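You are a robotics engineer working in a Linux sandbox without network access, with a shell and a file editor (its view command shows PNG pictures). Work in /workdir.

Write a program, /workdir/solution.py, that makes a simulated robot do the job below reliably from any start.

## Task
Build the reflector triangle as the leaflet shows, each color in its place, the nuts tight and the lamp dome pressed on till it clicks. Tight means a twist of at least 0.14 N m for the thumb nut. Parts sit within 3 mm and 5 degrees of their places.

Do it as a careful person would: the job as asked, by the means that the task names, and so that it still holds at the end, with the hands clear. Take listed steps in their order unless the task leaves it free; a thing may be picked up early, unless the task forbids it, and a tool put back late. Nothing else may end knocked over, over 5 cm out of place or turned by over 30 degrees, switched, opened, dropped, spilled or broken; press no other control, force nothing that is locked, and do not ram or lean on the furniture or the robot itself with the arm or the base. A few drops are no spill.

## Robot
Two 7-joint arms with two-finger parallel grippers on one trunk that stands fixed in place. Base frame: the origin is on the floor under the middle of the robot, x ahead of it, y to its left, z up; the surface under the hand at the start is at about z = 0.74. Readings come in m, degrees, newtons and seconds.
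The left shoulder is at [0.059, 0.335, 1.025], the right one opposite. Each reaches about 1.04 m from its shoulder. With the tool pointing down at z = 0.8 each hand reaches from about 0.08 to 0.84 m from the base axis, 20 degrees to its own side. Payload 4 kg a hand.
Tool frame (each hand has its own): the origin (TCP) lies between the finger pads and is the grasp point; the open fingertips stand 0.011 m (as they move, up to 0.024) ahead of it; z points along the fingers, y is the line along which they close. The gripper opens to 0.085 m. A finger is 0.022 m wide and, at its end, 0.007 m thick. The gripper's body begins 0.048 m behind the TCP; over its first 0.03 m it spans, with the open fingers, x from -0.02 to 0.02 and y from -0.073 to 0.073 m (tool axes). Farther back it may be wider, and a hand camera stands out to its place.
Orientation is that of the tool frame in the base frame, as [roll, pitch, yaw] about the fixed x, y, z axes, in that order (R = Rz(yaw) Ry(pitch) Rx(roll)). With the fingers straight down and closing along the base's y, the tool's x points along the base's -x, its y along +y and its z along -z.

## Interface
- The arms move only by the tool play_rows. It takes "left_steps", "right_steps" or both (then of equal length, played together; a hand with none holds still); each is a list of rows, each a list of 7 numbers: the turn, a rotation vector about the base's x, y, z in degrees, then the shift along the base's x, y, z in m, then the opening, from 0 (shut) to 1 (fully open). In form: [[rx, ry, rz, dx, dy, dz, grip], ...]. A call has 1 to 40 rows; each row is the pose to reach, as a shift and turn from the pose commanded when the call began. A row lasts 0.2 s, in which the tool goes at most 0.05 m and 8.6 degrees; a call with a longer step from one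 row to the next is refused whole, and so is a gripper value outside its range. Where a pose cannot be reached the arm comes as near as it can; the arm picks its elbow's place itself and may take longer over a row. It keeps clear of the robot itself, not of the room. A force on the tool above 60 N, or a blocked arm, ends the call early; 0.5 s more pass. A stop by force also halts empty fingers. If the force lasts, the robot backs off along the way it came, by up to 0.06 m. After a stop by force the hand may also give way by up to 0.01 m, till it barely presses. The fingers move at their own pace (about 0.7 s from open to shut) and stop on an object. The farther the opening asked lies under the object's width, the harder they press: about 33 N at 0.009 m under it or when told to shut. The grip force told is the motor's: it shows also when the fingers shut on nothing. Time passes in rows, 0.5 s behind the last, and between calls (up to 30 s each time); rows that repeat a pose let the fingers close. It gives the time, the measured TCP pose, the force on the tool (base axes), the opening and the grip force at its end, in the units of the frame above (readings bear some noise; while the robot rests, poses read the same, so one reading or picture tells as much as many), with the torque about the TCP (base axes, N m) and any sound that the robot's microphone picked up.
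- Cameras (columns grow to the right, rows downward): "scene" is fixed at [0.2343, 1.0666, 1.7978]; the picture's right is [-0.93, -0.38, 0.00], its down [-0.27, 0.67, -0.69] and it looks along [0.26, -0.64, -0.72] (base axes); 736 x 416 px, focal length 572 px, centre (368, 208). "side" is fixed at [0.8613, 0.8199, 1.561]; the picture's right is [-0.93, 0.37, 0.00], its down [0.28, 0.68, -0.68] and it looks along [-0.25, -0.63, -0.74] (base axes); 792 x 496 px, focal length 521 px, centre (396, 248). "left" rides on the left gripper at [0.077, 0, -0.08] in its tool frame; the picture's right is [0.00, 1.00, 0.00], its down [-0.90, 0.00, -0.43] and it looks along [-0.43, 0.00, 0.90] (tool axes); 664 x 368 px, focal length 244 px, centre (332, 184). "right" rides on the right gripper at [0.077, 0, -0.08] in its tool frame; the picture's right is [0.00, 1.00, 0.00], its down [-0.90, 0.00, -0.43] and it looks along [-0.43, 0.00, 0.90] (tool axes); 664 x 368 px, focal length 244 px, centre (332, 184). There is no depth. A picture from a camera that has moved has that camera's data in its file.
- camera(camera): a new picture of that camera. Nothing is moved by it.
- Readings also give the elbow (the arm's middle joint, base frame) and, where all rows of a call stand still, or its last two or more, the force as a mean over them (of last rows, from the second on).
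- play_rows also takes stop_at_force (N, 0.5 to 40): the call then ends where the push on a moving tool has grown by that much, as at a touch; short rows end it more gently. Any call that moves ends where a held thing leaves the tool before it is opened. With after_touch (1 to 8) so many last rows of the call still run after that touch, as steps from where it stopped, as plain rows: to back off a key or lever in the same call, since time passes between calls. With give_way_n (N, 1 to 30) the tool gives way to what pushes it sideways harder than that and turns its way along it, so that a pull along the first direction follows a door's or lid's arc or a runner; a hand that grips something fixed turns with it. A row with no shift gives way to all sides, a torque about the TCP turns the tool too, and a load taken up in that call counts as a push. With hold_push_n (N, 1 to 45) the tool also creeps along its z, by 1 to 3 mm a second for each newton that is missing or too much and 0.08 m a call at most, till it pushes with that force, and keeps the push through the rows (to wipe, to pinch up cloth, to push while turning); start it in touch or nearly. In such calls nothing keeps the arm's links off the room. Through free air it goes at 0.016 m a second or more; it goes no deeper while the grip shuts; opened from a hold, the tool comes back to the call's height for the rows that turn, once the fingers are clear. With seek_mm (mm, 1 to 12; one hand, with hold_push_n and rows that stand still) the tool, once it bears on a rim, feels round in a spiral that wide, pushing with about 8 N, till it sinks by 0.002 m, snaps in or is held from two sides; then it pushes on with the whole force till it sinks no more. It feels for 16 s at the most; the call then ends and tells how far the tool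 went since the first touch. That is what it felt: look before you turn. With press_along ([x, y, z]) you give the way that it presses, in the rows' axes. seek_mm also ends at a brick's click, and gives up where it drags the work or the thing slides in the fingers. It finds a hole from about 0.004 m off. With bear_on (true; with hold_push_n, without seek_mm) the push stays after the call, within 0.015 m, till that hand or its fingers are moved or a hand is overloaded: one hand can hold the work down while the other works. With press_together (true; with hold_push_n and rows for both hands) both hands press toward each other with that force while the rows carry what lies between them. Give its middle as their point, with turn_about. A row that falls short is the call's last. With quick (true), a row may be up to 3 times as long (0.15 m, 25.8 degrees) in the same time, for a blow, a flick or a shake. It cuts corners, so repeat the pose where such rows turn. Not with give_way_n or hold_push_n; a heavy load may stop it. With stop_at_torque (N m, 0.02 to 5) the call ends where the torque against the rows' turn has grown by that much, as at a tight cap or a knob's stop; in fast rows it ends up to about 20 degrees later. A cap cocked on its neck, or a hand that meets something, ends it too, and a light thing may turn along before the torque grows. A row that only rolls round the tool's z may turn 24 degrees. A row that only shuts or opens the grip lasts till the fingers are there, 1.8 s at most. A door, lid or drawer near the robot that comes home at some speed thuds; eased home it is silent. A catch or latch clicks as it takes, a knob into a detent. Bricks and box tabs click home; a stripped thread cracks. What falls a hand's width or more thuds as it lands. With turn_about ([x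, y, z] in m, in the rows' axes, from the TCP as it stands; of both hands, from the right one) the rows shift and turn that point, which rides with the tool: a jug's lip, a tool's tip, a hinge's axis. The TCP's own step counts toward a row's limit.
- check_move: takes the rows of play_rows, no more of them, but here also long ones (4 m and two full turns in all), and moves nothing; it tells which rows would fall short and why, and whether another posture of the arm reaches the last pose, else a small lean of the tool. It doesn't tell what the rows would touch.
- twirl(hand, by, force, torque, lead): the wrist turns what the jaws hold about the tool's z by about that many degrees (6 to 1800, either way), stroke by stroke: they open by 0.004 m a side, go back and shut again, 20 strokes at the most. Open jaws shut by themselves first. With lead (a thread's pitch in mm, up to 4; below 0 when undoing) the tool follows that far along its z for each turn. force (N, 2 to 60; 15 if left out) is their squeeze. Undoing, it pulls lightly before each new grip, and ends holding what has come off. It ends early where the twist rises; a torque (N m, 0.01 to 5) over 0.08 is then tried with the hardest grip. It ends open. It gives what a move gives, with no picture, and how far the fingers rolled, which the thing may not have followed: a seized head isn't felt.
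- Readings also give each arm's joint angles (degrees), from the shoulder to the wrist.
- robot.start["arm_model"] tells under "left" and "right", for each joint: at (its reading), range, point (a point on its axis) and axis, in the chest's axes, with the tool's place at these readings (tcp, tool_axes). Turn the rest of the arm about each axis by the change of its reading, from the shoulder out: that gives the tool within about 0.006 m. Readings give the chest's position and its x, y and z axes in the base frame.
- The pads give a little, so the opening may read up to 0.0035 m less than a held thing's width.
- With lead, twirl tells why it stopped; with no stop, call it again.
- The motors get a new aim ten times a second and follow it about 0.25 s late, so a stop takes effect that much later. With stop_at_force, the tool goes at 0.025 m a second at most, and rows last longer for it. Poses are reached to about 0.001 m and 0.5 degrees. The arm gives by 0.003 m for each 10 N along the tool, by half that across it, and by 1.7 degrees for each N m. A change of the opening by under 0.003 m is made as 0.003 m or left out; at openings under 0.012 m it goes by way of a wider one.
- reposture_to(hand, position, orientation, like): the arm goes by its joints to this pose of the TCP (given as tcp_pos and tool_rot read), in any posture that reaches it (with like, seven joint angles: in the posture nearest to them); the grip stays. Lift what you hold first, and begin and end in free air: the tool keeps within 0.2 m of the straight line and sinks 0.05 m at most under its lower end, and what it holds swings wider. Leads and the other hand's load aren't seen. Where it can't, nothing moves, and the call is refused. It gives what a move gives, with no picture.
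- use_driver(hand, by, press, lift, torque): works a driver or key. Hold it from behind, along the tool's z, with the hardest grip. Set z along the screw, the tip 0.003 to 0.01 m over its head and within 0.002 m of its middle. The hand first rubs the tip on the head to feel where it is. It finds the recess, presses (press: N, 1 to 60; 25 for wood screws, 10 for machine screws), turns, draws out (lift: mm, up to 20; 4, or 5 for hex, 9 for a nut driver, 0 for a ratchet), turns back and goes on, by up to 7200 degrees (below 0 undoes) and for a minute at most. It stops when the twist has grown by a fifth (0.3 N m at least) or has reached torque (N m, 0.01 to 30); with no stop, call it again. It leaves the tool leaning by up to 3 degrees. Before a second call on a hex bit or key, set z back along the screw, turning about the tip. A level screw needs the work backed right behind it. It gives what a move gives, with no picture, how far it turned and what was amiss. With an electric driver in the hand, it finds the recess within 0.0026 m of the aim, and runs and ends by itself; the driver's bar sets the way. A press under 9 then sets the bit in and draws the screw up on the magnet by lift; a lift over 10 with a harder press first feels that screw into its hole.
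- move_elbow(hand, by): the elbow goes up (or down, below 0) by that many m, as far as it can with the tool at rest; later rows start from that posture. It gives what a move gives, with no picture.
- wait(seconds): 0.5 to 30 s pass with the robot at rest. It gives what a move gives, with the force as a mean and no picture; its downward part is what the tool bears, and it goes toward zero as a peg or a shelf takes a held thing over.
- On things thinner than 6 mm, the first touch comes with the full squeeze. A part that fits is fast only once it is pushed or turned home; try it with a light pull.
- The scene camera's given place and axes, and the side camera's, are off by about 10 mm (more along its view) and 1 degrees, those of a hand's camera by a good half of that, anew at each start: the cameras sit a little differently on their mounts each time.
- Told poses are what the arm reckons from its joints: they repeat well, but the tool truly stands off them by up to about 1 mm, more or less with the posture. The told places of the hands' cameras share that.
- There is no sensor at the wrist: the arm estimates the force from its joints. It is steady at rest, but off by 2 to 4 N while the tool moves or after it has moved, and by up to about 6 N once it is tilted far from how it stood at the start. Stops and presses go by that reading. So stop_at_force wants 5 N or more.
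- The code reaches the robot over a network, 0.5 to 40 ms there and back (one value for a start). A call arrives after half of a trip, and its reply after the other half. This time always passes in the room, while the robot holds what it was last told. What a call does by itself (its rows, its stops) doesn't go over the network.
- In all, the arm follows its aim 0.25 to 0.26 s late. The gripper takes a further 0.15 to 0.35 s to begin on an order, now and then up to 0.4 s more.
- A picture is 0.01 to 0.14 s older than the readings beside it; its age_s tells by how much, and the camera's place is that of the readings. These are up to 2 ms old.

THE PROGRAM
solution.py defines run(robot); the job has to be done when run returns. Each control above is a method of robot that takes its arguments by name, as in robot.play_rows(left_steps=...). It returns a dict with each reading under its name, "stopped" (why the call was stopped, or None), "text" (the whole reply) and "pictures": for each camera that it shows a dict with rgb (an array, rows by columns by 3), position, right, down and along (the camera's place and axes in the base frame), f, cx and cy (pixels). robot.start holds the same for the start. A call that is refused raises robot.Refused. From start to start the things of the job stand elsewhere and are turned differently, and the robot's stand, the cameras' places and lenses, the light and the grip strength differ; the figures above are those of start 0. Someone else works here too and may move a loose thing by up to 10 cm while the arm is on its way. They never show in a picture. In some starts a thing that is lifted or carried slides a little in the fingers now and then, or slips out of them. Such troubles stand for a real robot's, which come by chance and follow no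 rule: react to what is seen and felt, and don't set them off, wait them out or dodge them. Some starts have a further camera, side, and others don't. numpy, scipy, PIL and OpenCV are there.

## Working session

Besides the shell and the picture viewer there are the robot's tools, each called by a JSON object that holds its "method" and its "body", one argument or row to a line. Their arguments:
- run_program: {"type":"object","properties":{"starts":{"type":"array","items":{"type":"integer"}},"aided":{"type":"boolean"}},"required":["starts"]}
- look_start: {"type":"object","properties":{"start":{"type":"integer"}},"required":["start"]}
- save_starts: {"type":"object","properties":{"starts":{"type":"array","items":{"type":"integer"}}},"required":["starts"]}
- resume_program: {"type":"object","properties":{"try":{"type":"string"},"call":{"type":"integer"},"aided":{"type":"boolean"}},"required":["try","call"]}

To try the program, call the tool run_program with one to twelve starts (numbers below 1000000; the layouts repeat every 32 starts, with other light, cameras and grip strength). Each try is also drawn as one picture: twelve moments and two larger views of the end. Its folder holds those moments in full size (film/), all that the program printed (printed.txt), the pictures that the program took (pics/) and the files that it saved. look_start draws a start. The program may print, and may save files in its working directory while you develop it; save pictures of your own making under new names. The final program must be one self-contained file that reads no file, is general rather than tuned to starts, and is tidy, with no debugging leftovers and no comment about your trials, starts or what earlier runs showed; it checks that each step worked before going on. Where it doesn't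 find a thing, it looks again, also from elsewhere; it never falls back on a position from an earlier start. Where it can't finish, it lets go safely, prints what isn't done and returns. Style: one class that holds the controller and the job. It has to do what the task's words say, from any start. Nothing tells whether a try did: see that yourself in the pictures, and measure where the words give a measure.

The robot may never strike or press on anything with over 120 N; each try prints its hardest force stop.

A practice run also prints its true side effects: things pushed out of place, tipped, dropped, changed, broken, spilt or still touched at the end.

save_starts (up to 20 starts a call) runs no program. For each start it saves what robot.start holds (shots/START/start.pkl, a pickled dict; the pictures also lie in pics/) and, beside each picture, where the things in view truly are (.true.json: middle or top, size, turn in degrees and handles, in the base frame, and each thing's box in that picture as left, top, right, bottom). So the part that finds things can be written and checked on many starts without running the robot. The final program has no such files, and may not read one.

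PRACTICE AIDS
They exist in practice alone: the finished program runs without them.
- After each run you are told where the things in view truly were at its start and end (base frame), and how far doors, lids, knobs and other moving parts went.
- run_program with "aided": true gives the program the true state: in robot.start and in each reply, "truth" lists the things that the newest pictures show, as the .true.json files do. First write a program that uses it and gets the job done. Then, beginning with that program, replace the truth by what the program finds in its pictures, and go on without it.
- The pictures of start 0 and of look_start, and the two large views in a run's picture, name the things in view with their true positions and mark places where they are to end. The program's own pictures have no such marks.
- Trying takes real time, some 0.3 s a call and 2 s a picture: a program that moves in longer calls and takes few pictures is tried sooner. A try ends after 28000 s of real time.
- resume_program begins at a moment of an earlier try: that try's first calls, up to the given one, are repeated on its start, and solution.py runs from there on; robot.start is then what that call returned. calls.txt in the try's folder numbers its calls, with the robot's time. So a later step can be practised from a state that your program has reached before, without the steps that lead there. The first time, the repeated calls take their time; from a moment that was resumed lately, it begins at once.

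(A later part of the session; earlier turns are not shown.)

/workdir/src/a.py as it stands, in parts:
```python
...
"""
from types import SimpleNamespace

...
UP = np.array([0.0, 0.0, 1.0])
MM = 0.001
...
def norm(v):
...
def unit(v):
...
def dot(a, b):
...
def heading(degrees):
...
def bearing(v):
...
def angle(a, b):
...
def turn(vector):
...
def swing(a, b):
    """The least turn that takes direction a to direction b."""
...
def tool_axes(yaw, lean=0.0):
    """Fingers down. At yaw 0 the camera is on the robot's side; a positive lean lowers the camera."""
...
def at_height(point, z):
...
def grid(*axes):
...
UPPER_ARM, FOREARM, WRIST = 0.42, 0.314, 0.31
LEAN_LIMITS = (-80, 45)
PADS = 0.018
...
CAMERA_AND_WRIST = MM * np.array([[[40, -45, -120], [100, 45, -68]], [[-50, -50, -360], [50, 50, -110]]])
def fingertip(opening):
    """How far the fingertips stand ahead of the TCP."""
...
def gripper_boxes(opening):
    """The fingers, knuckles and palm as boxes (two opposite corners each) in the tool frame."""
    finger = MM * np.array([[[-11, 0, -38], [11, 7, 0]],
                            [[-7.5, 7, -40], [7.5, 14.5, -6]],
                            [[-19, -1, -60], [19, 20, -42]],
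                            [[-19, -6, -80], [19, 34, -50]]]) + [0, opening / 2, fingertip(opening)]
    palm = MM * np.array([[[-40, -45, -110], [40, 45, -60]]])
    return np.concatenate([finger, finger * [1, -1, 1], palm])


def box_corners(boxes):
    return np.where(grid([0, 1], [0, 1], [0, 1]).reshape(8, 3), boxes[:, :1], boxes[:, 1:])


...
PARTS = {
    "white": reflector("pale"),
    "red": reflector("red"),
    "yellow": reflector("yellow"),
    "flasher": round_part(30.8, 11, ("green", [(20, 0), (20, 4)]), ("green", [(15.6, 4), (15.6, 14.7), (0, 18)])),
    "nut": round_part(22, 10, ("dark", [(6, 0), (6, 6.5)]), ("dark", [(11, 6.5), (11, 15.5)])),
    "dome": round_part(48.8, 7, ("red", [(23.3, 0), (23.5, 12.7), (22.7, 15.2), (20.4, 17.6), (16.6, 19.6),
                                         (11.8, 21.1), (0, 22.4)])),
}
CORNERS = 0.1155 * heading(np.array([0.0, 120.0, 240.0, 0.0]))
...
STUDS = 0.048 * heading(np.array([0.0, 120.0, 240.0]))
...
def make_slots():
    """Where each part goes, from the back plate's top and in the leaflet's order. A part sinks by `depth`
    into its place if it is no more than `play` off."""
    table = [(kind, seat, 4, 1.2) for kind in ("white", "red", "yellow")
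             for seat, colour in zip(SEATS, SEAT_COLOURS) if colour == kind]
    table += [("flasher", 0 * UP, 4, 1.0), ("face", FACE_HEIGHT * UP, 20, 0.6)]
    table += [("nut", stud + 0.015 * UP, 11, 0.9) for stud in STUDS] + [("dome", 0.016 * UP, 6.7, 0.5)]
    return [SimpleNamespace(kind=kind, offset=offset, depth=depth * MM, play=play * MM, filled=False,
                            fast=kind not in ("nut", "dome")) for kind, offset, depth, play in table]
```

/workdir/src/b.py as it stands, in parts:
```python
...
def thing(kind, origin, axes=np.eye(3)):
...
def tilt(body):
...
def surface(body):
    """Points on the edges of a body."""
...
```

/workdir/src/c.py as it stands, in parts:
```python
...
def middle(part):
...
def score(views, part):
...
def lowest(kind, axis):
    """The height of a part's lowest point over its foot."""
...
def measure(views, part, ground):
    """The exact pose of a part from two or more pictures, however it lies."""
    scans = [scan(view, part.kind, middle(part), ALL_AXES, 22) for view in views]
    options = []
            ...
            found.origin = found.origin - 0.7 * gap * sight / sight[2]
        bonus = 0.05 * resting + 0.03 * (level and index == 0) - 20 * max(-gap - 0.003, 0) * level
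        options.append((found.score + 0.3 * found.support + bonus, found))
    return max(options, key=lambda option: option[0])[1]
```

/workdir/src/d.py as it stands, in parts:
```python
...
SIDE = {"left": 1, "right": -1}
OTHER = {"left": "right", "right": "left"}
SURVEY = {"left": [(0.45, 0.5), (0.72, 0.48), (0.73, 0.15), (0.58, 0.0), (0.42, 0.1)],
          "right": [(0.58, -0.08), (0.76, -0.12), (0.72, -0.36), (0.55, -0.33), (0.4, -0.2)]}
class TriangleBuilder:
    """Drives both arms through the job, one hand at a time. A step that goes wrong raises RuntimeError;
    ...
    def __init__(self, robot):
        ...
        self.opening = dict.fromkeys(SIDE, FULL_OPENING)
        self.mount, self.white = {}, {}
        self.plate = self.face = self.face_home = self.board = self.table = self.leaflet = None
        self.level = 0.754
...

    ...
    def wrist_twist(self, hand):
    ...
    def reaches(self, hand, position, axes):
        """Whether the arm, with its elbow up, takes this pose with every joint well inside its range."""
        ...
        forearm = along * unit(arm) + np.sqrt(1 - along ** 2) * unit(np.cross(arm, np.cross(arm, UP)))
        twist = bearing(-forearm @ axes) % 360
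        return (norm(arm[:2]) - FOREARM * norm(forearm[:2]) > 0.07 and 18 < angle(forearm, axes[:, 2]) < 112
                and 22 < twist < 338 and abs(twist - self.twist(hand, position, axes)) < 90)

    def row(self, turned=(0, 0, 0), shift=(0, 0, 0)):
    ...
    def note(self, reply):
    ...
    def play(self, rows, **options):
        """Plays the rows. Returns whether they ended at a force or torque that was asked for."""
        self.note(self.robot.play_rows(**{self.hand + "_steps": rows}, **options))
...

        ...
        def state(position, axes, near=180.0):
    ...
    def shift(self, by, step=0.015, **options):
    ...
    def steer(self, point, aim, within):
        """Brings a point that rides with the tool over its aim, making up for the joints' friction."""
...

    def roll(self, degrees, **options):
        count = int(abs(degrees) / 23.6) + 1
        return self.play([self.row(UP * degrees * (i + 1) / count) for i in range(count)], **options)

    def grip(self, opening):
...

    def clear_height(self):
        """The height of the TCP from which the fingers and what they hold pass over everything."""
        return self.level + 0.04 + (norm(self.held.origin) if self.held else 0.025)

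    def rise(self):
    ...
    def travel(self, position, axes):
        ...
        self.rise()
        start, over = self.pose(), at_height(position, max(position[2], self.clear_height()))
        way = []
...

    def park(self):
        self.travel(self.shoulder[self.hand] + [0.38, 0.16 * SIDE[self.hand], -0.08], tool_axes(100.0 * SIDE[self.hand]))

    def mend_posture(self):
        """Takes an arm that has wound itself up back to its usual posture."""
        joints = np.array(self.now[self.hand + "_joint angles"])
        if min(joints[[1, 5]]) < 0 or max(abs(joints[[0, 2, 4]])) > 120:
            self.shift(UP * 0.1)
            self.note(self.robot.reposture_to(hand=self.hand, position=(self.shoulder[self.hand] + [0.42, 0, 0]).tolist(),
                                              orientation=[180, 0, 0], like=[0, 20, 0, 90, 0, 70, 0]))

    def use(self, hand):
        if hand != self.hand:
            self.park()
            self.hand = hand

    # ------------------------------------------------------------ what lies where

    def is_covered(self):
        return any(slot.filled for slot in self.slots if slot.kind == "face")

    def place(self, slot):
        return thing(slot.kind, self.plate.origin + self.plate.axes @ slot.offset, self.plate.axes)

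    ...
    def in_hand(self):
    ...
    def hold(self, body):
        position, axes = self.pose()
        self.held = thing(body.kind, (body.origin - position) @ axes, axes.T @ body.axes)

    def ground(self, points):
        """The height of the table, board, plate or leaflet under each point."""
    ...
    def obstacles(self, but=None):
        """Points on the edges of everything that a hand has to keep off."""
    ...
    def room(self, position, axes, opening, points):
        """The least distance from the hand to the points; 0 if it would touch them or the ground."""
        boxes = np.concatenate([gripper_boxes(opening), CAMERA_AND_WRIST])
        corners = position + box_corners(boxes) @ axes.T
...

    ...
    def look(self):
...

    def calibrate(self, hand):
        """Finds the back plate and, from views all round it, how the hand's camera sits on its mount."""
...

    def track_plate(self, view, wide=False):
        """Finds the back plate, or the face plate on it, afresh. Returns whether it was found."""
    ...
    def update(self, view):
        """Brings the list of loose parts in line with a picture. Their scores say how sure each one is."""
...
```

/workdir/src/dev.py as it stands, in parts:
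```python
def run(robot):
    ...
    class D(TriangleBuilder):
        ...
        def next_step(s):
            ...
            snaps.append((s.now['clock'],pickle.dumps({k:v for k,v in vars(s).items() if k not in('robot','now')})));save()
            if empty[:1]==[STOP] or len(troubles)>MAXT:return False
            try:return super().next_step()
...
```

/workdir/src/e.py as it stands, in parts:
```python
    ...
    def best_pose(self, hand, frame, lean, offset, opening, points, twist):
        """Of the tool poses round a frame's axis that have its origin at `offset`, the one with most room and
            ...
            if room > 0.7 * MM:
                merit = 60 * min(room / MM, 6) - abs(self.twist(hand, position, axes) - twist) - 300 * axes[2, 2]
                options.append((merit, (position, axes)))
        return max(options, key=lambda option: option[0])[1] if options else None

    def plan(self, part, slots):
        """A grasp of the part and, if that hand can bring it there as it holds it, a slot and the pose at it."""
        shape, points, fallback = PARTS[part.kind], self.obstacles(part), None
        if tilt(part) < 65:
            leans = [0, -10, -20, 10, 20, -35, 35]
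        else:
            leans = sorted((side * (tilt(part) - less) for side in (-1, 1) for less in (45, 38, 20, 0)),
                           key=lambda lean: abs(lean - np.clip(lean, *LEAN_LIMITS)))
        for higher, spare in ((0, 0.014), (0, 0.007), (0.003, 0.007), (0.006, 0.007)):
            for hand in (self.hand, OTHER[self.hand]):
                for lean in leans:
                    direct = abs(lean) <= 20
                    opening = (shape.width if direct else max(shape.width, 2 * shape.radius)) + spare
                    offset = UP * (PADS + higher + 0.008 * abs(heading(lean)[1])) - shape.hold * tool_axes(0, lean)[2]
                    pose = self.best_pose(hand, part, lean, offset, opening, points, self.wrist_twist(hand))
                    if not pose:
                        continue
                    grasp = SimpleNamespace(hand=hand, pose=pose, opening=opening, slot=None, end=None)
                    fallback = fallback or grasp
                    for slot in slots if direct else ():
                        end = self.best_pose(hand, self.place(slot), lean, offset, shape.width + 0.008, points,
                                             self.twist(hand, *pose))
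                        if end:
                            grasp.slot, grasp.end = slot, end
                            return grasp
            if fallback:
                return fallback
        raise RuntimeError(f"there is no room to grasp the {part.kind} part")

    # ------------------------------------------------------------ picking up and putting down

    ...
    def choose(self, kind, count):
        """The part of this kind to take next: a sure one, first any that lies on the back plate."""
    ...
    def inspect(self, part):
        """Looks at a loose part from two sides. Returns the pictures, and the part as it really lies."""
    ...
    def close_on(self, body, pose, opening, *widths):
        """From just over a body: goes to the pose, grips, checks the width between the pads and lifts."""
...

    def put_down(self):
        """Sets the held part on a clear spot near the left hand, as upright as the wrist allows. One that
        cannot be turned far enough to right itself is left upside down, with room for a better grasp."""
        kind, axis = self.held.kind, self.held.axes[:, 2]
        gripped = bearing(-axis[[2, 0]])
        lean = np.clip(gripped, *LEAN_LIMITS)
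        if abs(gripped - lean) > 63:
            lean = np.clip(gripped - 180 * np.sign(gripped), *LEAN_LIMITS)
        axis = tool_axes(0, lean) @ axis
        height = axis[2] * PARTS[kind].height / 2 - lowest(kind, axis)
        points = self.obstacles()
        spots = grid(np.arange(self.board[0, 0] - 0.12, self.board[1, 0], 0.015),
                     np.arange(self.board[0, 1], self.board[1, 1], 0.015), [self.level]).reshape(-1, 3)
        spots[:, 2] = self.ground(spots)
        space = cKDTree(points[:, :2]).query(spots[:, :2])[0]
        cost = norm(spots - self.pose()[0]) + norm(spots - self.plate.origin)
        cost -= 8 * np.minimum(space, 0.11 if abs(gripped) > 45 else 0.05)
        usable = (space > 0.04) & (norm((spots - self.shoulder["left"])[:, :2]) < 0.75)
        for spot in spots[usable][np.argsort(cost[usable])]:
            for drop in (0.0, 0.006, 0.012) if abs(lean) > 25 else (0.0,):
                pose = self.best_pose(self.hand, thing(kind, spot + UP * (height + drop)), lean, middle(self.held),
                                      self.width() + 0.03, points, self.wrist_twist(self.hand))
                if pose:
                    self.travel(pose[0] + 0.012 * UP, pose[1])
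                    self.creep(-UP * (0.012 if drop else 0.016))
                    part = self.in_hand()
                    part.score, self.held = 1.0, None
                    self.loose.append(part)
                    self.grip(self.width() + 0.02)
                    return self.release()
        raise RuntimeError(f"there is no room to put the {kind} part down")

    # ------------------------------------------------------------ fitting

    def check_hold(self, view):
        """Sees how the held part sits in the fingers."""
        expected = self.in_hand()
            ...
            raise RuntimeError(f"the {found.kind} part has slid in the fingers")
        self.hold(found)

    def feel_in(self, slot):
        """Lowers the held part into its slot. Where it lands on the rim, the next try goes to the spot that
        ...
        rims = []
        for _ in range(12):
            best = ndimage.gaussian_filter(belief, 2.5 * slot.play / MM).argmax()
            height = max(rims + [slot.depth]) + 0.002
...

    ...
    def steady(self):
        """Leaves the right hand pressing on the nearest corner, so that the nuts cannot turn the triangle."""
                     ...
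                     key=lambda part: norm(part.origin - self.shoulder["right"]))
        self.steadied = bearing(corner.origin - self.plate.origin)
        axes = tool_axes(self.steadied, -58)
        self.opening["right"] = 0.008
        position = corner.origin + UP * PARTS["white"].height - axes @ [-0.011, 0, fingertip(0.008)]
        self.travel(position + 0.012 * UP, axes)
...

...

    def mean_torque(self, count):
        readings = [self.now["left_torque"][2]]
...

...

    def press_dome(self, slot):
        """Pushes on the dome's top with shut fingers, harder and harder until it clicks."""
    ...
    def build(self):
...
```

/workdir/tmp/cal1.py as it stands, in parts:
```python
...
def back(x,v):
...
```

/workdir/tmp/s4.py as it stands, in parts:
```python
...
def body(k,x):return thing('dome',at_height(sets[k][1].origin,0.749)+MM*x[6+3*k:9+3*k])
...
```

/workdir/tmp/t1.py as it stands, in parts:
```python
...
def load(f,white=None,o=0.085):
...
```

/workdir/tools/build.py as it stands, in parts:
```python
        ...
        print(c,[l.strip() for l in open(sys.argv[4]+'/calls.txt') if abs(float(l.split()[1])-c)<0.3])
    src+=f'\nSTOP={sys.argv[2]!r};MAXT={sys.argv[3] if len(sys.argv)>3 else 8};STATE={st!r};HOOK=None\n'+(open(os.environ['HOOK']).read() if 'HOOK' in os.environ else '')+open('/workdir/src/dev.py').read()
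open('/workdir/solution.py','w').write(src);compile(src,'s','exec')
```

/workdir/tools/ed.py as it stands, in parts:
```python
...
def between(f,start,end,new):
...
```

```bash
cd /workdir && cat > tmp/s5.py <<'E'
exec(open('/workdir/tools/off.py').read());exec(open('src/d.py').read()+open('src/e.py').read())
b=TriangleBuilder(SimpleNamespace(start=pickle.load(open('shots/0/start.pkl','rb'))))
def joints(hand,position,axes):
    arm=position-WRIST*axes[:,2]-b.shoulder[hand];length=norm(arm)
    along=(length**2+FOREARM**2-UPPER_ARM**2)/(2*length*FOREARM)
    if along>1:return [length*1e3,0,0,0]
    f=along*unit(arm)+np.sqrt(1-along**2)*unit(np.cross(arm,np.cross(arm,UP)))
    side=unit(np.cross(UP,arm));inner=np.cross(side,f)
    return [length*1e3,np.degrees(np.arctan2(dot(axes[:,2],side),dot(axes[:,2],inner))),angle(f,axes[:,2]),bearing(-f@axes)%360]
def cloud(op):
    B=np.concatenate([gripper_boxes(op),CAMERA_AND_WRIST]);g=grid(*[np.linspace(0,1,9)]*3).reshape(-1,3)
    return (B[:,:1]+g*(B[:,1:]-B[:,:1])).reshape(-1,3)
print(joints('right',np.array([.57,.12,.8]),tool_axes(240,0)),joints('right',np.array([.57,.12,.8]),tool_axes(240,-58)))
for lean in (-58,-50,35,42):
  for d in (240,255,270,285,300):
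    J=[];C=[];ok=[]
    for px in (.577,.627):
      for py in (.07,.27):
        P=np.array([px,py,.754]);top=P+CORNERS[2]+UP*.018
        axes=tool_axes(d+180*(lean>0),lean);pos=top-axes@[0.011*np.sign(lean),0,fingertip(.008)]
        J.append(joints('right',pos,axes));ok.append(int(b.reaches('right',pos,axes)))
        pts=pos+cloud(.008)@axes.T;B=np.concatenate([gripper_boxes(.028),CAMERA_AND_WRIST])
        first=min(bearing(P+STUDS[2]-b.shoulder['left'])+332,d+90);c=[]
        for yaw in np.arange(first-186,first,6):
            loc=(pts-(P+STUDS[2]+UP*.0435))@tool_axes(yaw)
            c.append(norm(np.maximum(abs(loc[:,None]-B.mean(1))-np.ptp(B,axis=1)/2,0)).min(0))
        c=np.array(c);C.append([c[:,:-3].min(),c[:,-3].min(),c[:,-2].min(),c[:,-1].min()])
    J=np.array(J).round().astype(int);print(lean,d,ok,'len,j5,j6,tw',J.min(0),J.max(0),'clear fing,palm,cam,wrist',(np.min(C,0)*1e3).round(),'low',round(pts[:,2][norm(pts-top)>.06].min(),3))
E
python3 tmp/s5.py
```

```text
[np.float64(689.5295649302936), np.float64(0.0), np.float64(73.77674278057401), np.float64(198.32293220673486)] [np.float64(446.58711320441887), np.float64(142.74898693008404), np.float64(42.93076581488512), np.float64(347.3176578776896)]
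-58 240 [0, 0, 0, 0] len,j5,j6,tw [335 126  41   2] [461 155  59 354] clear fing,palm,cam,wrist [27. 27.  0. 16.] low 0.792
-58 255 [0, 0, 0, 0] len,j5,j6,tw [396  99  43 332] [503 125  55 350] clear fing,palm,cam,wrist [24. 25.  0. 14.] low 0.792
-58 270 [0, 0, 1, 0] len,j5,j6,tw [466  76  50 317] [563  96  61 336] clear fing,palm,cam,wrist [23. 19.  0.  7.] low 0.792
-58 285 [1, 1, 1, 1] len,j5,j6,tw [538  61  60 305] [632  74  73 326] clear fing,palm,cam,wrist [20. 10.  0.  0.] low 0.792
-58 300 [1, 1, 1, 1] len,j5,j6,tw [606  51  76 295] [704  60  88 321] clear fing,palm,cam,wrist [12.  1.  0.  0.] low 0.792
-50 240 [0, 0, 0, 0] len,j5,j6,tw [349 122  27 336] [483 150  45 353] clear fing,palm,cam,wrist [24. 11.  0.  0.] low 0.798
-50 255 [0, 0, 0, 0] len,j5,j6,tw [402  93  33 316] [519 114  45 340] clear fing,palm,cam,wrist [22. 10.  0.  0.] low 0.798
-50 270 [0, 0, 1, 1] len,j5,j6,tw [465  71  42 304] [572  86  54 328] clear fing,palm,cam,wrist [20.  4.  0.  0.] low 0.798
-50 285 [1, 1, 1, 1] len,j5,j6,tw [530  56  55 297] [633  66  66 321] clear fing,palm,cam,wrist [14.  0.  0.  0.] low 0.798
-50 300 [1, 1, 1, 1] len,j5,j6,tw [592  46  71 291] [698  54  81 318] clear fing,palm,cam,wrist [5. 0. 0. 0.] low 0.798
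35 240 [0, 0, 0, 0] len,j5,j6,tw [398  51  10  67] [545 106  22 140] clear fing,palm,cam,wrist [15. 14.  0. 24.] low 0.796
35 255 [1, 1, 1, 1] len,j5,j6,tw [433  52  23  83] [568  78  33 128] clear fing,palm,cam,wrist [13. 12.  0. 21.] low 0.796
35 270 [1, 1, 1, 1] len,j5,j6,tw [477  47  36  91] [604  60  44 125] clear fing,palm,cam,wrist [ 7.  5.  0. 15.] low 0.796
35 285 [1, 1, 1, 1] len,j5,j6,tw [524  41  50  97] [648  47  57 125] clear fing,palm,cam,wrist [1. 0. 0. 4.] low 0.796
35 300 [1, 1, 1, 1] len,j5,j6,tw [571  36  63 102] [695  39  74 128] clear fing,palm,cam,wrist [0. 0. 0. 0.] low 0.796
42 240 [0, 0, 0, 0] len,j5,j6,tw [372 107  15 124] [513 131  32 160] clear fing,palm,cam,wrist [22. 26.  0. 37.] low 0.781
42 255 [0, 0, 0, 1] len,j5,j6,tw [416  78  25 110] [543  93  37 146] clear fing,palm,cam,wrist [19. 23.  0. 36.] low 0.781
42 270 [1, 1, 1, 1] len,j5,j6,tw [469  62  37 107] [587  70  48 137] clear fing,palm,cam,wrist [13. 17.  0. 31.] low 0.781
42 285 [1, 1, 1, 1] len,j5,j6,tw [525  50  51 107] [639  56  61 133] clear fing,palm,cam,wrist [ 7.  6.  0. 21.] low 0.781
42 300 [1, 1, 1, 1] len,j5,j6,tw [580  41  67 107] [695  46  76 133] clear fing,palm,cam,wrist [0. 0. 0. 8.] low 0.781
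```

```bash
cd /workdir && cat > tmp/s6.py <<'E'
exec(open('tmp/s5.py').read().split("print(joints")[0])
for lean,d in ((40,255),(40,260),(43,258),(35,255)):
    P=np.array([.577,.07,.754]);top=P+CORNERS[2]+UP*.018
    axes=tool_axes(d+180,lean);pos=top-axes@[0.011,0,fingertip(.008)]
    pts=pos+cloud(.008)@axes.T;B=np.concatenate([gripper_boxes(.028),CAMERA_AND_WRIST])
    for k in (2,0):
        o=[]
        for cam in range(290,360,10):
            loc=(pts-(P+STUDS[k]+UP*.0435))@tool_axes(cam-180)
            o.append(int(1e3*norm(np.maximum(abs(loc[:,None]-B.mean(1))-np.ptp(B,axis=1)/2,0)).min()))
        print(lean,d,k,'cam 290..350',o)
E
python3 tmp/s6.py; ls runs/018_start64/film | head -20
```

```text
40 255 2 cam 290..350 [0, 0, 4, 15, 17, 20, 19]
40 255 0 cam 290..350 [60, 75, 85, 85, 83, 83, 85]
40 260 2 cam 290..350 [0, 0, 0, 11, 15, 18, 18]
40 260 0 cam 290..350 [57, 71, 82, 85, 83, 82, 83]
43 258 2 cam 290..350 [0, 0, 6, 17, 19, 20, 19]
43 258 0 cam 290..350 [61, 76, 85, 85, 83, 83, 85]
35 255 2 cam 290..350 [0, 0, 0, 8, 13, 15, 15]
35 255 0 cam 290..350 [55, 69, 79, 84, 83, 82, 82]
00_0s.png
01_53s.png
02_95s.png
03_164s.png
04_258s.png
05_400s.png
06_554s.png
07_759s.png
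08_938s.png
09_1153s.png
10_1350s.png
11_1628s.png
```

```bash
cd /workdir && cat > tmp/e1.py <<'E'
import sys;sys.path.insert(0,'tools');from ed import *
rep('a','''[(23.3, 0), (23.5, 12.7), (22.7, 15.2), (20.4, 17.6), (16.6, 19.6),
                                         (11.8, 21.1), (0, 22.4)]''','''[(23.6, 0), (23.9, 7.5), (23.4, 12.6), (21.5, 16.1), (18.5, 18.7),
                                         (14.3, 20.5), (0, 22.2)]''',
'''    return np.concatenate([finger, finger * [1, -1, 1], palm])
''','''    return np.concatenate([finger, finger * [1, -1, 1], palm])


def hand_boxes(opening):
    return np.concatenate([gripper_boxes(opening), CAMERA_AND_WRIST])
''',
'stud + 0.015 * UP, 11, 0.9)','stud + 0.015 * UP, 9, 0.7)')
rep('c','''        bonus = 0.05 * resting + 0.03 * (level and index == 0) - 20 * max(-gap - 0.003, 0) * level
''','''        unpropped = not level and abs(tilt(found) - 90) > 55 and np.ptp(ground(surface(found))) < 0.002
        bonus = 0.05 * resting + 0.03 * (level and index == 0) - 0.15 * unpropped - 20 * max(-gap - 0.003, 0) * level
''')
rep('d','''        twist = bearing(-forearm @ axes) % 360
        return (norm(arm[:2]) - FOREARM * norm(forearm[:2]) > 0.07 and 18 < angle(forearm, axes[:, 2]) < 112
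                and 22''','''        twist = bearing(-forearm @ axes) % 360
        swivel = angle(unit(np.cross(forearm, axes[:, 2])), unit(np.cross(UP, arm)))
        return (norm(arm[:2]) - FOREARM * norm(forearm[:2]) > 0.07 and 18 < angle(forearm, axes[:, 2]) < 112
                and swivel < 105 and 22''',
'boxes = np.concatenate([gripper_boxes(opening), CAMERA_AND_WRIST])','boxes = hand_boxes(opening)',
'''    def roll(self, degrees, **options):
        count = int(abs(degrees) / 23.6) + 1
        return self.play([self.row(UP * degrees * (i + 1) / count) for i in range(count)], **options)
''','''    def roll(self, degrees):
        count = int(abs(degrees) / 23.6) + 1
        self.play([self.row(UP * degrees * (i + 1) / count) for i in range(count)])
''','ended at a force or torque that','ended at a force that')
between('d','    def mend_posture','    # ------------------------------------------------------------ what lies where','''    def mend_posture(self):
        """Takes an arm that has wound itself up, or has not worked yet, to the posture with its elbow up."""
        joints = np.array(self.now[self.hand + "_joint angles"])
        if self.hand in self.postured:
            if min(joints[[1, 5]]) > 0 and max(abs(joints[[0, 2, 4]])) < 120:
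                return
            self.shift(UP * 0.1)
        self.postured.add(self.hand)
        self.note(self.robot.reposture_to(hand=self.hand, position=(self.shoulder[self.hand] + [0.42, 0, 0]).tolist(),
                                          orientation=[180, 0, -100 * SIDE[self.hand]],
                                          like=[0, 20, 0, 90, 0, 70, 100]))

    def use(self, hand):
        if hand != self.hand:
            self.park()
            self.hand = hand
        self.mend_posture()

''')
rep('d','''    def park(self):
''','''    def park(self):
        self.mend_posture()
''','''        self.mount, self.white = {}, {}
''','''        self.mount, self.white, self.postured = {}, {}, set()
''')
E
python3 tmp/e1.py; grep -n "look #" runs/018_start64/log.txt | head -n 9 | cut -c1-130; python3 - <<'E'
import pickle
for s in (0,2):
    st=pickle.load(open(f'/workdir/shots/{s}/start.pkl','rb'))
    for h in('left','right'):print(s,h,st[h+'_tool_rot'],st[h+'_joint angles'],st['arm_model'][h]['axis'][6],st['arm_model'][h]['axis'][2])
E
```

```text
2:  look #0 calibrate/calibrate right 6.9 [0.5651 0.0317 1.0068] q [20, 45, -37, 55, 27, 81, 130]
4:  look #1 calibrate/calibrate right 10.4 [0.6091 0.2125 0.8818] q [45, 64, -24, 40, 44, 67, 117]
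5:  look #2 calibrate/calibrate right 13.7 [0.6082 0.1404 0.8658] q [30, 59, -27, 51, 26, 61, 83]
6:  look #3 calibrate/calibrate right 17.2 [0.6617 0.1152 0.8445] q [15, 64, -32, 52, 4, 50, 56]
7:  look #4 calibrate/calibrate right 20.6 [0.5799 0.1755 0.8674] q [43, 56, -3, 51, 3, 59, -16]
8:  look #5 calibrate/calibrate right 23.9 [0.5349 0.2652 0.8353] q [72, 67, 25, 43, 11, 59, -75]
9:  look #6 calibrate/calibrate right 27.8 [0.5627 0.2162 0.8721] q [54, 60, 19, 44, -17, 65, -115]
12:  look #7 calibrate/calibrate left 37.7 [0.5899 0.2029 1.0071] q [-7, 40, -41, 66, 25, 83, 134]
14:  look #8 calibrate/calibrate left 40.6 [0.6123 0.2142 0.8844] q [13, 36, -14, 96, 44, 42, 96]
0 left [-179.9, 0.1, -179.9] [-12.6, 18.7, -50.8, 83.7, 14.4, 84.3, 141.9] [0.0011, -0.0014, -1.0] [0.3131, 0.0701, 0.9471]
0 right [180.0, 0.0, -180.0] [-10.8, 29.6, -46.4, 79.0, 21.3, 80.2, 144.7] [-0.0003, -0.0001, 1.0] [-0.4854, 0.0928, -0.8693]
2 left [-180.0, 0.1, 180.0] [4.2, 34.1, -37.3, 69.7, 20.1, 82.4, 140.8] [0.001, 0.0007, -1.0] [0.5594, -0.0413, 0.8279]
2 right [-180.0, 0.0, -179.9] [32.9, 37.7, 62.4, 81.1, -33.3, 80.9, -150.4] [0.0003, 0.0003, 1.0] [-0.5131, -0.3324, -0.7913]
```

```bash
cd /workdir && cat > tmp/e2.py <<'E'
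import sys;sys.path.insert(0,'tools');from ed import *
rep('e','''                merit = 60 * min(room / MM, 6) - abs(self.twist(hand, position, axes) - twist) - 300 * axes[2, 2]
''','''                merit = (60 * min(room / MM, 6) - abs(self.twist(hand, position, axes) - twist)
                         - 300 * axes[2, 2] - 600 * abs(axes[2, 1]))
''')
between('e','    def plan(self','    # ------------------------------------------------------------ picking up','''    def plan(self, part, slots):
        """A grasp of the part and, if that hand can bring it there as it holds it, a slot and the pose at it.
        A part that lies on its side or top is taken so that putting it down turns it as far as can be."""
        shape, points, fallback = PARTS[part.kind], self.obstacles(part), None
        if tilt(part) < 65:
            choices = [[0, -10, -20, 10, 20, -35, 35]]
        else:
            choices = [[side * (tilt(part) - less)] for less in (45, 38, 25, 0) for side in (-1, 1)]
        for leans, (aside, higher, spare) in product(choices, MM * np.array(PAD_SPOTS)):
            for hand, lean in product((self.hand, OTHER[self.hand]), leans):
                direct = abs(lean) <= 20 and abs(aside) < 0.006
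                opening = (shape.width if direct else max(shape.width, 2 * shape.radius)) + spare
                spot = [aside, 0, PADS + higher + direct * 0.008 * abs(heading(lean)[1])]
                offset = spot - shape.hold * tool_axes(0, lean)[2]
                pose = self.best_pose(hand, part, lean, offset, opening, points, self.wrist_twist(hand))
                if not pose:
                    continue
                grasp = SimpleNamespace(hand=hand, pose=pose, opening=opening, slot=None, end=None)
                fallback = fallback or grasp
                for slot in slots if direct else ():
                    end = self.best_pose(hand, self.place(slot), lean, offset, shape.width + 0.008, points,
                                         self.twist(hand, *pose))
                    if end:
                        grasp.slot, grasp.end = slot, end
                        return grasp
            if fallback:
                return fallback
        raise RuntimeError(f"there is no room to grasp the {part.kind} part")

''')
between('e','    def put_down(self','    # ------------------------------------------------------------ fitting','''    def put_down(self):
        """Sets the held part on a clear spot near the left hand, as upright as the wrist allows. One that
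        cannot be turned far enough to right itself is left upside down, with room for a better grasp."""
        def fall(lean):
            up = tool_axes(0, lean)[2]
            return max((surface(self.held) @ up).min() - (box_corners(hand_boxes(opening)) @ up).min() + 0.0015, 0)

        kind, axis, opening = self.held.kind, self.held.axes[:, 2], self.width() + 0.026
        gripped = bearing(-axis[[2, 0]])
        lean = np.clip(gripped if abs(gripped) < 150 else gripped - 180 * np.sign(gripped), *LEAN_LIMITS)
        while fall(lean) > 0.012:
            lean *= 0.98
        axis = tool_axes(0, lean) @ axis
        height = axis[2] * PARTS[kind].height / 2 - lowest(kind, axis) + fall(lean)
        points = self.obstacles()
        spots = grid(np.arange(self.board[0, 0] - 0.12, self.board[1, 0], 0.015),
                     np.arange(self.board[0, 1], self.board[1, 1], 0.015), [self.level]).reshape(-1, 3)
        spots[:, 2] = self.ground(spots)
        space = cKDTree(points[:, :2]).query(spots[:, :2])[0]
        cost = norm(spots - self.pose()[0]) + norm(spots - self.plate.origin)
        cost -= 8 * np.minimum(space, 0.11 if abs(gripped) > 45 else 0.05)
        usable = (space > 0.04) & (abs(norm((spots - self.shoulder["left"])[:, :2]) - 0.55) < 0.2)
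        for spot in spots[usable][np.argsort(cost[usable])]:
            pose = self.best_pose(self.hand, thing(kind, spot + UP * height), lean, middle(self.held), opening,
                                  points, self.wrist_twist(self.hand))
            if pose:
                self.travel(pose[0] + 0.012 * UP, pose[1])
                self.creep(-UP * (0.012 if fall(lean) else 0.016))
                part = self.in_hand()
                part.score, self.held = 1.0, None
                self.loose.append(part)
                self.grip(opening - 0.008)
                return self.release()
        raise RuntimeError(f"there is no room to put the {kind} part down")

''')
rep('e','''        self.hold(found)

    def feel_in''','''        self.hold(found)

    def feel_in''','''        for _ in range(12):
            best =''','''        for _ in range(12 if self.held.support > 0.75 or slot.kind == "dome" else 5):
            best =''')
rep('d','''(body.origin - position) @ axes, axes.T @ body.axes)
''','''(body.origin - position) @ axes, axes.T @ body.axes)
        self.held.support = body.support
''','''SURVEY = {''','''# Where on the pads a part may be held, the best first: along x, towards the tips, and the opening to spare (mm).
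PAD_SPOTS = [(0, 0, 14), (0, 0, 7), (0, 3, 7), (5, 2, 10), (-5, 2, 10), (8.5, 3, 10), (-8.5, 3, 10), (0, 6, 7)]
STROKE, STROKES = 172, 13
SURVEY = {''')
rep('a','from types import','from itertools import product\nfrom types import')
rep('e','''        self.steadied = bearing(corner.origin - self.plate.origin)
        axes = tool_axes(self.steadied, -58)
''','''        self.steadied = bearing(corner.origin - self.plate.origin) % 360
        axes = tool_axes(self.steadied + 196, 40)
''','axes @ [-0.011, 0, fingertip(0.008)]','axes @ [0.011, 0, fingertip(0.008)]')
between('e','    def mean_torque','    def press_dome','''    def stroke(self, degrees):
        """Grips the nut, turns it, lets go and turns back. Returns the twist that letting go took off the wrist;
        unlike the reading itself, this difference is free of the joints' friction."""
        self.grip(0.0)
        if abs(self.width() - PARTS["nut"].width) > 0.003:
            raise RuntimeError("there is no nut between the fingers")
        self.roll(-degrees)
        loaded = self.now["left_torque"][2]
        self.grip(0.028)
        twist = loaded - self.now["left_torque"][2]
        self.roll(degrees)
        return twist

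    def tighten(self, slot):
        """Runs a nut down, with the camera turned away from the steadying hand, until it has twice withstood
        the hardest grip."""
        if self.steadied is None:
            self.steady()
        yaw = min(bearing(self.place(slot).origin - self.shoulder["left"]) + 348, self.steadied + 252 - 352 + STROKE)
        self.opening["left"] = 0.028
        self.travel(at_height(self.place(slot).origin, self.clear_height()), tool_axes(yaw))
        view = self.look()
        if not self.track_plate(view):
            raise RuntimeError("the triangle is not where it was")
        stud = self.place(slot).origin
        slot.filled = max(score([view], thing("nut", stud - UP * down)) for down in (0, 0.003, 0.006)) > 0.1
        if not slot.filled:
            raise RuntimeError("a nut has left its stud")
        twist = 0.0
        for count in range(STROKES + 8):
            self.steer(0 * UP, at_height(stud, self.level + 0.0435), 0.8 * MM)
            resisted = twist > 0.08
            twist = self.stroke(20 if resisted else STROKE if count < STROKES else 45)
            slot.fast = resisted and twist > 0.1
            if slot.fast:
                return self.rise()
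        raise RuntimeError("a nut does not get tight")

'''.replace('252 - 352 + STROKE','STROKE - 100'))
s=open('src/dev.py').read()
i=s.index('        def roll(');j=s.index('        def calibrate')
s=s[:i]+'''        def roll(s,d):
            s.t0=s.now['left_torque'][2];super().roll(d)
            if d<0:s.msg=f"{s.now['clock']} {s.pose()[0]} {s.now['left_tool_rot']} T0 {s.t0} T {s.now['left_torque'][2]} F {s.now['left_ft_force']} {s.now['right_ft_force']} {s.width()} {s.now['left_grip_force']}"
        def stroke(s,d):
            r=super().stroke(d);print('    stroke',d,round(r,3),s.msg);return r
'''+s[j:]
s=s.replace("if empty[:1]==[STOP] or len(troubles)>MAXT:","if empty[:1]==[STOP] or len(troubles)>MAXT or time.time()-t0>CAP or len(snaps)>48:")
open('src/dev.py','w').write(s)
s=open('tools/build.py').read().replace(";HOOK=None",";CAP={os.environ.get(\"CAP\",4200)};HOOK=None");open('tools/build.py','w').write(s)
E
python3 tmp/e2.py && python3 tools/build.py dev none 8
cat > tmp/s7.py <<'E'
exec(open('/workdir/tools/off.py').read());exec(open('src/d.py').read()+open('src/e.py').read())
class F(TriangleBuilder):
    def pose(s):return s.P
    def width(s):return s.W
    def travel(s,p,a):s.P=(p,a)
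    def creep(s,b):s.P=(s.P[0]-0.012*UP,s.P[1])
    def grip(s,o):pass
    def release(s):pass
rng=np.random.default_rng(0)
for d,cl,kind,T in (('81',670,'nut',(180,90,52)),('64',150,'red',(180,109)),('67',560,'nut',(180,90,52)),('87',300,'flasher',(180,)),('87',600,'dome',(180,))):
  D=pickle.load(open(f'runs/018_start{d}/rec.pkl','rb'))
  for t in T:
   for k in range(5):
    b=F(SimpleNamespace(start=pickle.load(open('shots/0/start.pkl','rb'))));vars(b).update(vars(state(D,cl)))
    while 1:
        c=np.r_[rng.uniform([.42,-.2],[.75,.5]),0.75]
        if norm((b.obstacles()-c)[:,:2]).min()>0.03 and b.ground(c)<.752:break
    ax=turn(t*heading(rng.uniform(0,360)))@UP
    p=thing(kind,at_height(c,b.ground(c)-lowest(kind,ax)),swing(UP,unit(ax+[1e-6,0,0])));t0=time.time();o=f'{d} {kind} {t} {c[:2].round(2)} '
    try:
        g=b.plan(p,[s for s in b.slots if s.kind==kind and not s.filled]);b.hand=g.hand;b.P=g.pose;b.W=2*PARTS[kind].radius;b.hold(p)
        o+=f'{g.hand[0]} lean {bearing(-b.held.axes[[2,0],2]):.0f} world {angle(-g.pose[1][:,2],UP):.0f} y{g.pose[1][2,1]:.2f} spot {((b.held.origin+b.held.axes[:,2]*PARTS[kind].hold)*1e3).round(1)[[0,2]]} '
        if g.slot:o+='direct'
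        else:b.put_down();q=b.loose[-1];o+=f'-> t{tilt(q):.0f} at {q.origin[:2].round(2)} fall {1e3*(q.origin[2]+lowest(kind,q.axes[:,2])-b.ground(q.origin)):.0f}'
    except RuntimeError as e:o+=str(e)
    print(o,f'{time.time()-t0:.1f}s')
E
python3 tmp/s7.py
```

```text
81 nut 180 [0.69 0.44] l lean -135 world 45 y-0.00 spot [ 8.5 21. ] -> t63 at [0.64 0.27] fall 12 0.0s
81 nut 180 [0.66 0.18] l lean -135 world 45 y0.00 spot [ 8.5 21. ] -> t63 at [0.66 0.25] fall 12 0.1s
81 nut 180 [ 0.69 -0.2 ] r lean -135 world 45 y0.00 spot [ 8.5 21. ] -> t63 at [ 0.54 -0.24] fall 12 0.1s
81 nut 180 [0.48 0.4 ] r lean -135 world 45 y-0.00 spot [ 8.5 21. ] -> t63 at [0.56 0.31] fall 12 0.1s
81 nut 180 [0.64 0.25] r lean -135 world 45 y0.00 spot [ 8.5 21. ] -> t63 at [0.63 0.26] fall 12 0.1s
81 nut 90 [0.63 0.28] l lean -45 world 46 y0.17 spot [ 8.5 21. ] -> t0 at [0.63 0.2 ] fall 5 0.0s
81 nut 90 [0.58 0.42] r lean -45 world 45 y-0.07 spot [ 5. 20.] -> t0 at [0.58 0.23] fall 4 0.0s
81 nut 90 [0.69 0.35] l lean -90 world 4 y-0.07 spot [ 0. 18.] -> t13 at [0.66 0.26] fall 12 0.1s
81 nut 90 [ 0.71 -0.16] r lean -90 world 1 y0.02 spot [-0. 18.] -> t13 at [0.64 0.26] fall 12 0.1s
81 nut 90 [ 0.49 -0.14] r lean -45 world 45 y-0.02 spot [ 0. 21.] -> t0 at [ 0.51 -0.11] fall 0 0.0s
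81 nut 52 [0.52 0.27] l lean -20 world 32 y0.03 spot [-0.  20.7] direct 0.0s
81 nut 52 [0.74 0.15] l lean 35 world 19 y-0.18 spot [ 0. 21.] -> t0 at [0.7  0.16] fall 0 0.1s
81 nut 52 [0.73 0.12] r lean -20 world 32 y0.04 spot [ 0.  20.7] direct 0.0s
81 nut 52 [0.66 0.3 ] r lean -20 world 32 y-0.06 spot [-0.  20.7] direct 0.0s
81 nut 52 [0.71 0.38] l lean -20 world 32 y0.04 spot [-0.  20.7] direct 0.0s
64 red 180 [0.43 0.3 ] l lean -135 world 45 y-0.00 spot [ 5. 20.] -> t57 at [0.38 0.09] fall 9 0.1s
64 red 180 [0.46 0.  ] l lean -135 world 45 y-0.00 spot [ 5. 20.] -> t57 at [0.37 0.04] fall 9 0.1s
64 red 180 [0.69 0.09] l lean 135 world 45 y-0.00 spot [-5. 20.] -> t90 at [0.37 0.16] fall 0 0.1s
64 red 180 [0.42 0.06] l lean -135 world 45 y-0.00 spot [ 5. 20.] -> t57 at [0.37 0.07] fall 9 0.1s
64 red 180 [0.46 0.41] l lean -135 world 45 y0.00 spot [ 5. 20.] -> t57 at [0.38 0.09] fall 9 0.2s
64 red 109 [0.68 0.02] l lean -109 world 16 y0.28 spot [-0. 18.] -> t29 at [0.38 0.09] fall 11 0.1s
64 red 109 [0.45 0.49] l lean -64 world 45 y-0.07 spot [ 0. 18.] -> t0 at [0.39 0.58] fall 1 0.1s
64 red 109 [0.42 0.34] l lean -64 world 45 y0.04 spot [-0. 18.] -> t0 at [0.38 0.08] fall 1 0.1s
64 red 109 [0.44 0.15] r lean -64 world 45 y-0.04 spot [-0. 18.] -> t0 at [0.38 0.16] fall 1 0.0s
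64 red 109 [0.44 0.31] l lean -64 world 46 y-0.14 spot [ 8.5 21. ] -> t0 at [0.39 0.11] fall 7 0.1s
67 nut 180 [0.67 0.44] l lean -135 world 45 y0.00 spot [ 8.5 21. ] -> t63 at [0.69 0.42] fall 12 0.0s
67 nut 180 [ 0.58 -0.09] l lean -135 world 45 y-0.00 spot [ 8.5 21. ] -> t63 at [0.56 0.03] fall 12 0.1s
67 nut 180 [ 0.61 -0.06] l lean -135 world 45 y-0.00 spot [ 8.5 21. ] -> t63 at [0.56 0.03] fall 12 0.1s
67 nut 180 [0.64 0.44] l lean -135 world 45 y0.00 spot [ 8.5 21. ] -> t63 at [0.69 0.41] fall 12 0.0s
67 nut 180 [0.7  0.07] l lean -135 world 45 y-0.00 spot [ 8.5 21. ] -> t63 at [0.56 0.03] fall 12 0.1s
67 nut 90 [0.58 0.1 ] l lean -45 world 45 y0.10 spot [ 5. 20.] -> t0 at [0.58 0.11] fall 4 0.1s
67 nut 90 [0.68 0.36] l lean -90 world 4 y-0.07 spot [ 0. 18.] -> t13 at [0.69 0.4 ] fall 12 0.1s
67 nut 90 [ 0.68 -0.04] l lean -90 world 10 y0.18 spot [ 0. 18.] -> t13 at [0.57 0.04] fall 12 0.2s
67 nut 90 [ 0.7 -0.1] r lean -45 world 45 y-0.12 spot [ 8.5 21. ] -> t0 at [0.63 0.11] fall 5 0.1s
67 nut 90 [0.69 0.49] l lean -52 world 40 y0.24 spot [ 8.5 21. ] -> t0 at [0.69 0.43] fall 7 0.1s
67 nut 52 [0.67 0.44] l lean -20 world 32 y0.02 spot [ 0.  20.7] direct 0.0s
67 nut 52 [0.58 0.1 ] l lean -20 world 32 y0.03 spot [ 0.  20.7] direct 0.0s
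67 nut 52 [0.69 0.43] l lean -20 world 32 y-0.00 spot [-0.  20.7] direct 0.0s
67 nut 52 [0.67 0.11] l lean -20 world 32 y0.02 spot [ 0.  20.7] direct 0.0s
67 nut 52 [ 0.51 -0.07] l lean -20 world 32 y0.01 spot [ 0.  20.7] direct 0.0s
87 flasher 180 [ 0.72 -0.14] r lean -135 world 45 y0.00 spot [ 5. 20.] -> t55 at [0.32 0.05] fall 10 0.1s
87 flasher 180 [0.64 0.05] l lean -135 world 45 y-0.00 spot [ 5. 20.] -> t55 at [0.32 0.04] fall 11 0.1s
87 flasher 180 [ 0.73 -0.06] l lean -135 world 45 y0.00 spot [ 5. 20.] -> t55 at [0.32 0.04] fall 10 0.1s
87 flasher 180 [ 0.6  -0.04] l lean -135 world 45 y-0.00 spot [ 5. 20.] -> t55 at [0.32 0.04] fall 10 0.1s
87 flasher 180 [ 0.62 -0.15] l lean -135 world 45 y0.00 spot [ 5. 20.] -> t55 at [0.32 0.01] fall 10 0.1s
87 dome 180 [ 0.65 -0.1 ] r lean -135 world 45 y0.00 spot [ 0. 18.] -> t55 at [ 0.61 -0.05] fall 5 0.0s
87 dome 180 [0.66 0.43] l lean -135 world 45 y-0.00 spot [ 0. 18.] -> t55 at [0.64 0.37] fall 5 0.0s
87 dome 180 [0.5  0.38] r lean -135 world 45 y-0.00 spot [-0. 18.] -> t55 at [0.57 0.42] fall 5 0.0s
87 dome 180 [ 0.58 -0.02] r lean -135 world 45 y0.00 spot [-0. 18.] -> t55 at [ 0.6  -0.05] fall 5 0.0s
87 dome 180 [0.48 0.48] r lean -135 world 45 y-0.00 spot [ 0. 18.] -> t55 at [0.56 0.43] fall 5 0.0s
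```

```bash
cd /workdir && cat > tmp/e3.py <<'E'
import sys;sys.path.insert(0,'tools');from ed import *
rep('e','''            choices = [[side * (tilt(part) - less)] for less in (45, 38, 25, 0) for side in (-1, 1)]
''','''            choices = sorted(([side * (tilt(part) - less)] for less in (45, 38, 25, 0) for side in (-1, 1)),
                             key=lambda leans: abs(leans[0] - np.clip(leans[0], *LEAN_LIMITS)) // 5)
''','''        lean = np.clip(gripped if abs(gripped) < 150 else gripped - 180 * np.sign(gripped), *LEAN_LIMITS)
''','''        lean = np.clip(gripped, *LEAN_LIMITS)
        if abs(gripped - lean) > 68:
            lean = np.clip(gripped - 180 * np.sign(gripped), *LEAN_LIMITS)
''')
rep('d','''    def clear_height(self):
        """The height of the TCP from which the fingers and what they hold pass over everything."""
        return self.level + 0.04 + (''','''    def clear_height(self, axes=None):
        """The height of the TCP from which the hand and what it holds pass over everything."""
        leaning = norm((self.pose()[1] if axes is None else axes)[:2, 2])
        return self.level + 0.04 + 0.025 * leaning ** 3 + (''','max(position[2], self.clear_height()))','max(position[2], self.clear_height(axes)))')
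E
python3 tmp/e3.py; cat > tmp/hook1.py <<'E'
def HOOK(b):
    b.slots.sort(key=lambda s:s.kind!='nut')
    for s in b.slots[:3]:s.fast=True
    old=b.fit_part;done=set()
    def fp(kind):
        n=sum(s.kind==kind and not s.filled for s in b.slots)
        if kind!='white' or n in done:return old(kind)
        done.add(n);print('INVERT')
        views,part=b.inspect(b.choose(kind,n))
        for hand in (b.hand,OTHER[b.hand]):
            pose=b.best_pose(hand,part,45,np.array([.005,0,.021])-.0105*tool_axes(0,45)[2],.045,b.obstacles(part),180)
            if pose:break
        else:return
        b.use(hand);b.opening[hand]=.045;b.travel(pose[0]-.03*pose[1][:,2],pose[1]);b.close_on(part,pose,.045,.028,.036)
        b.held.origin=b.held.origin+b.held.axes[:,2]*.018;b.held.axes=b.held.axes@turn([180,0,0]);b.put_down()
    b.fit_part=fp
E
HOOK=tmp/hook1.py CAP=900 python3 tools/build.py dev red 8
```

```text
(no output)
```

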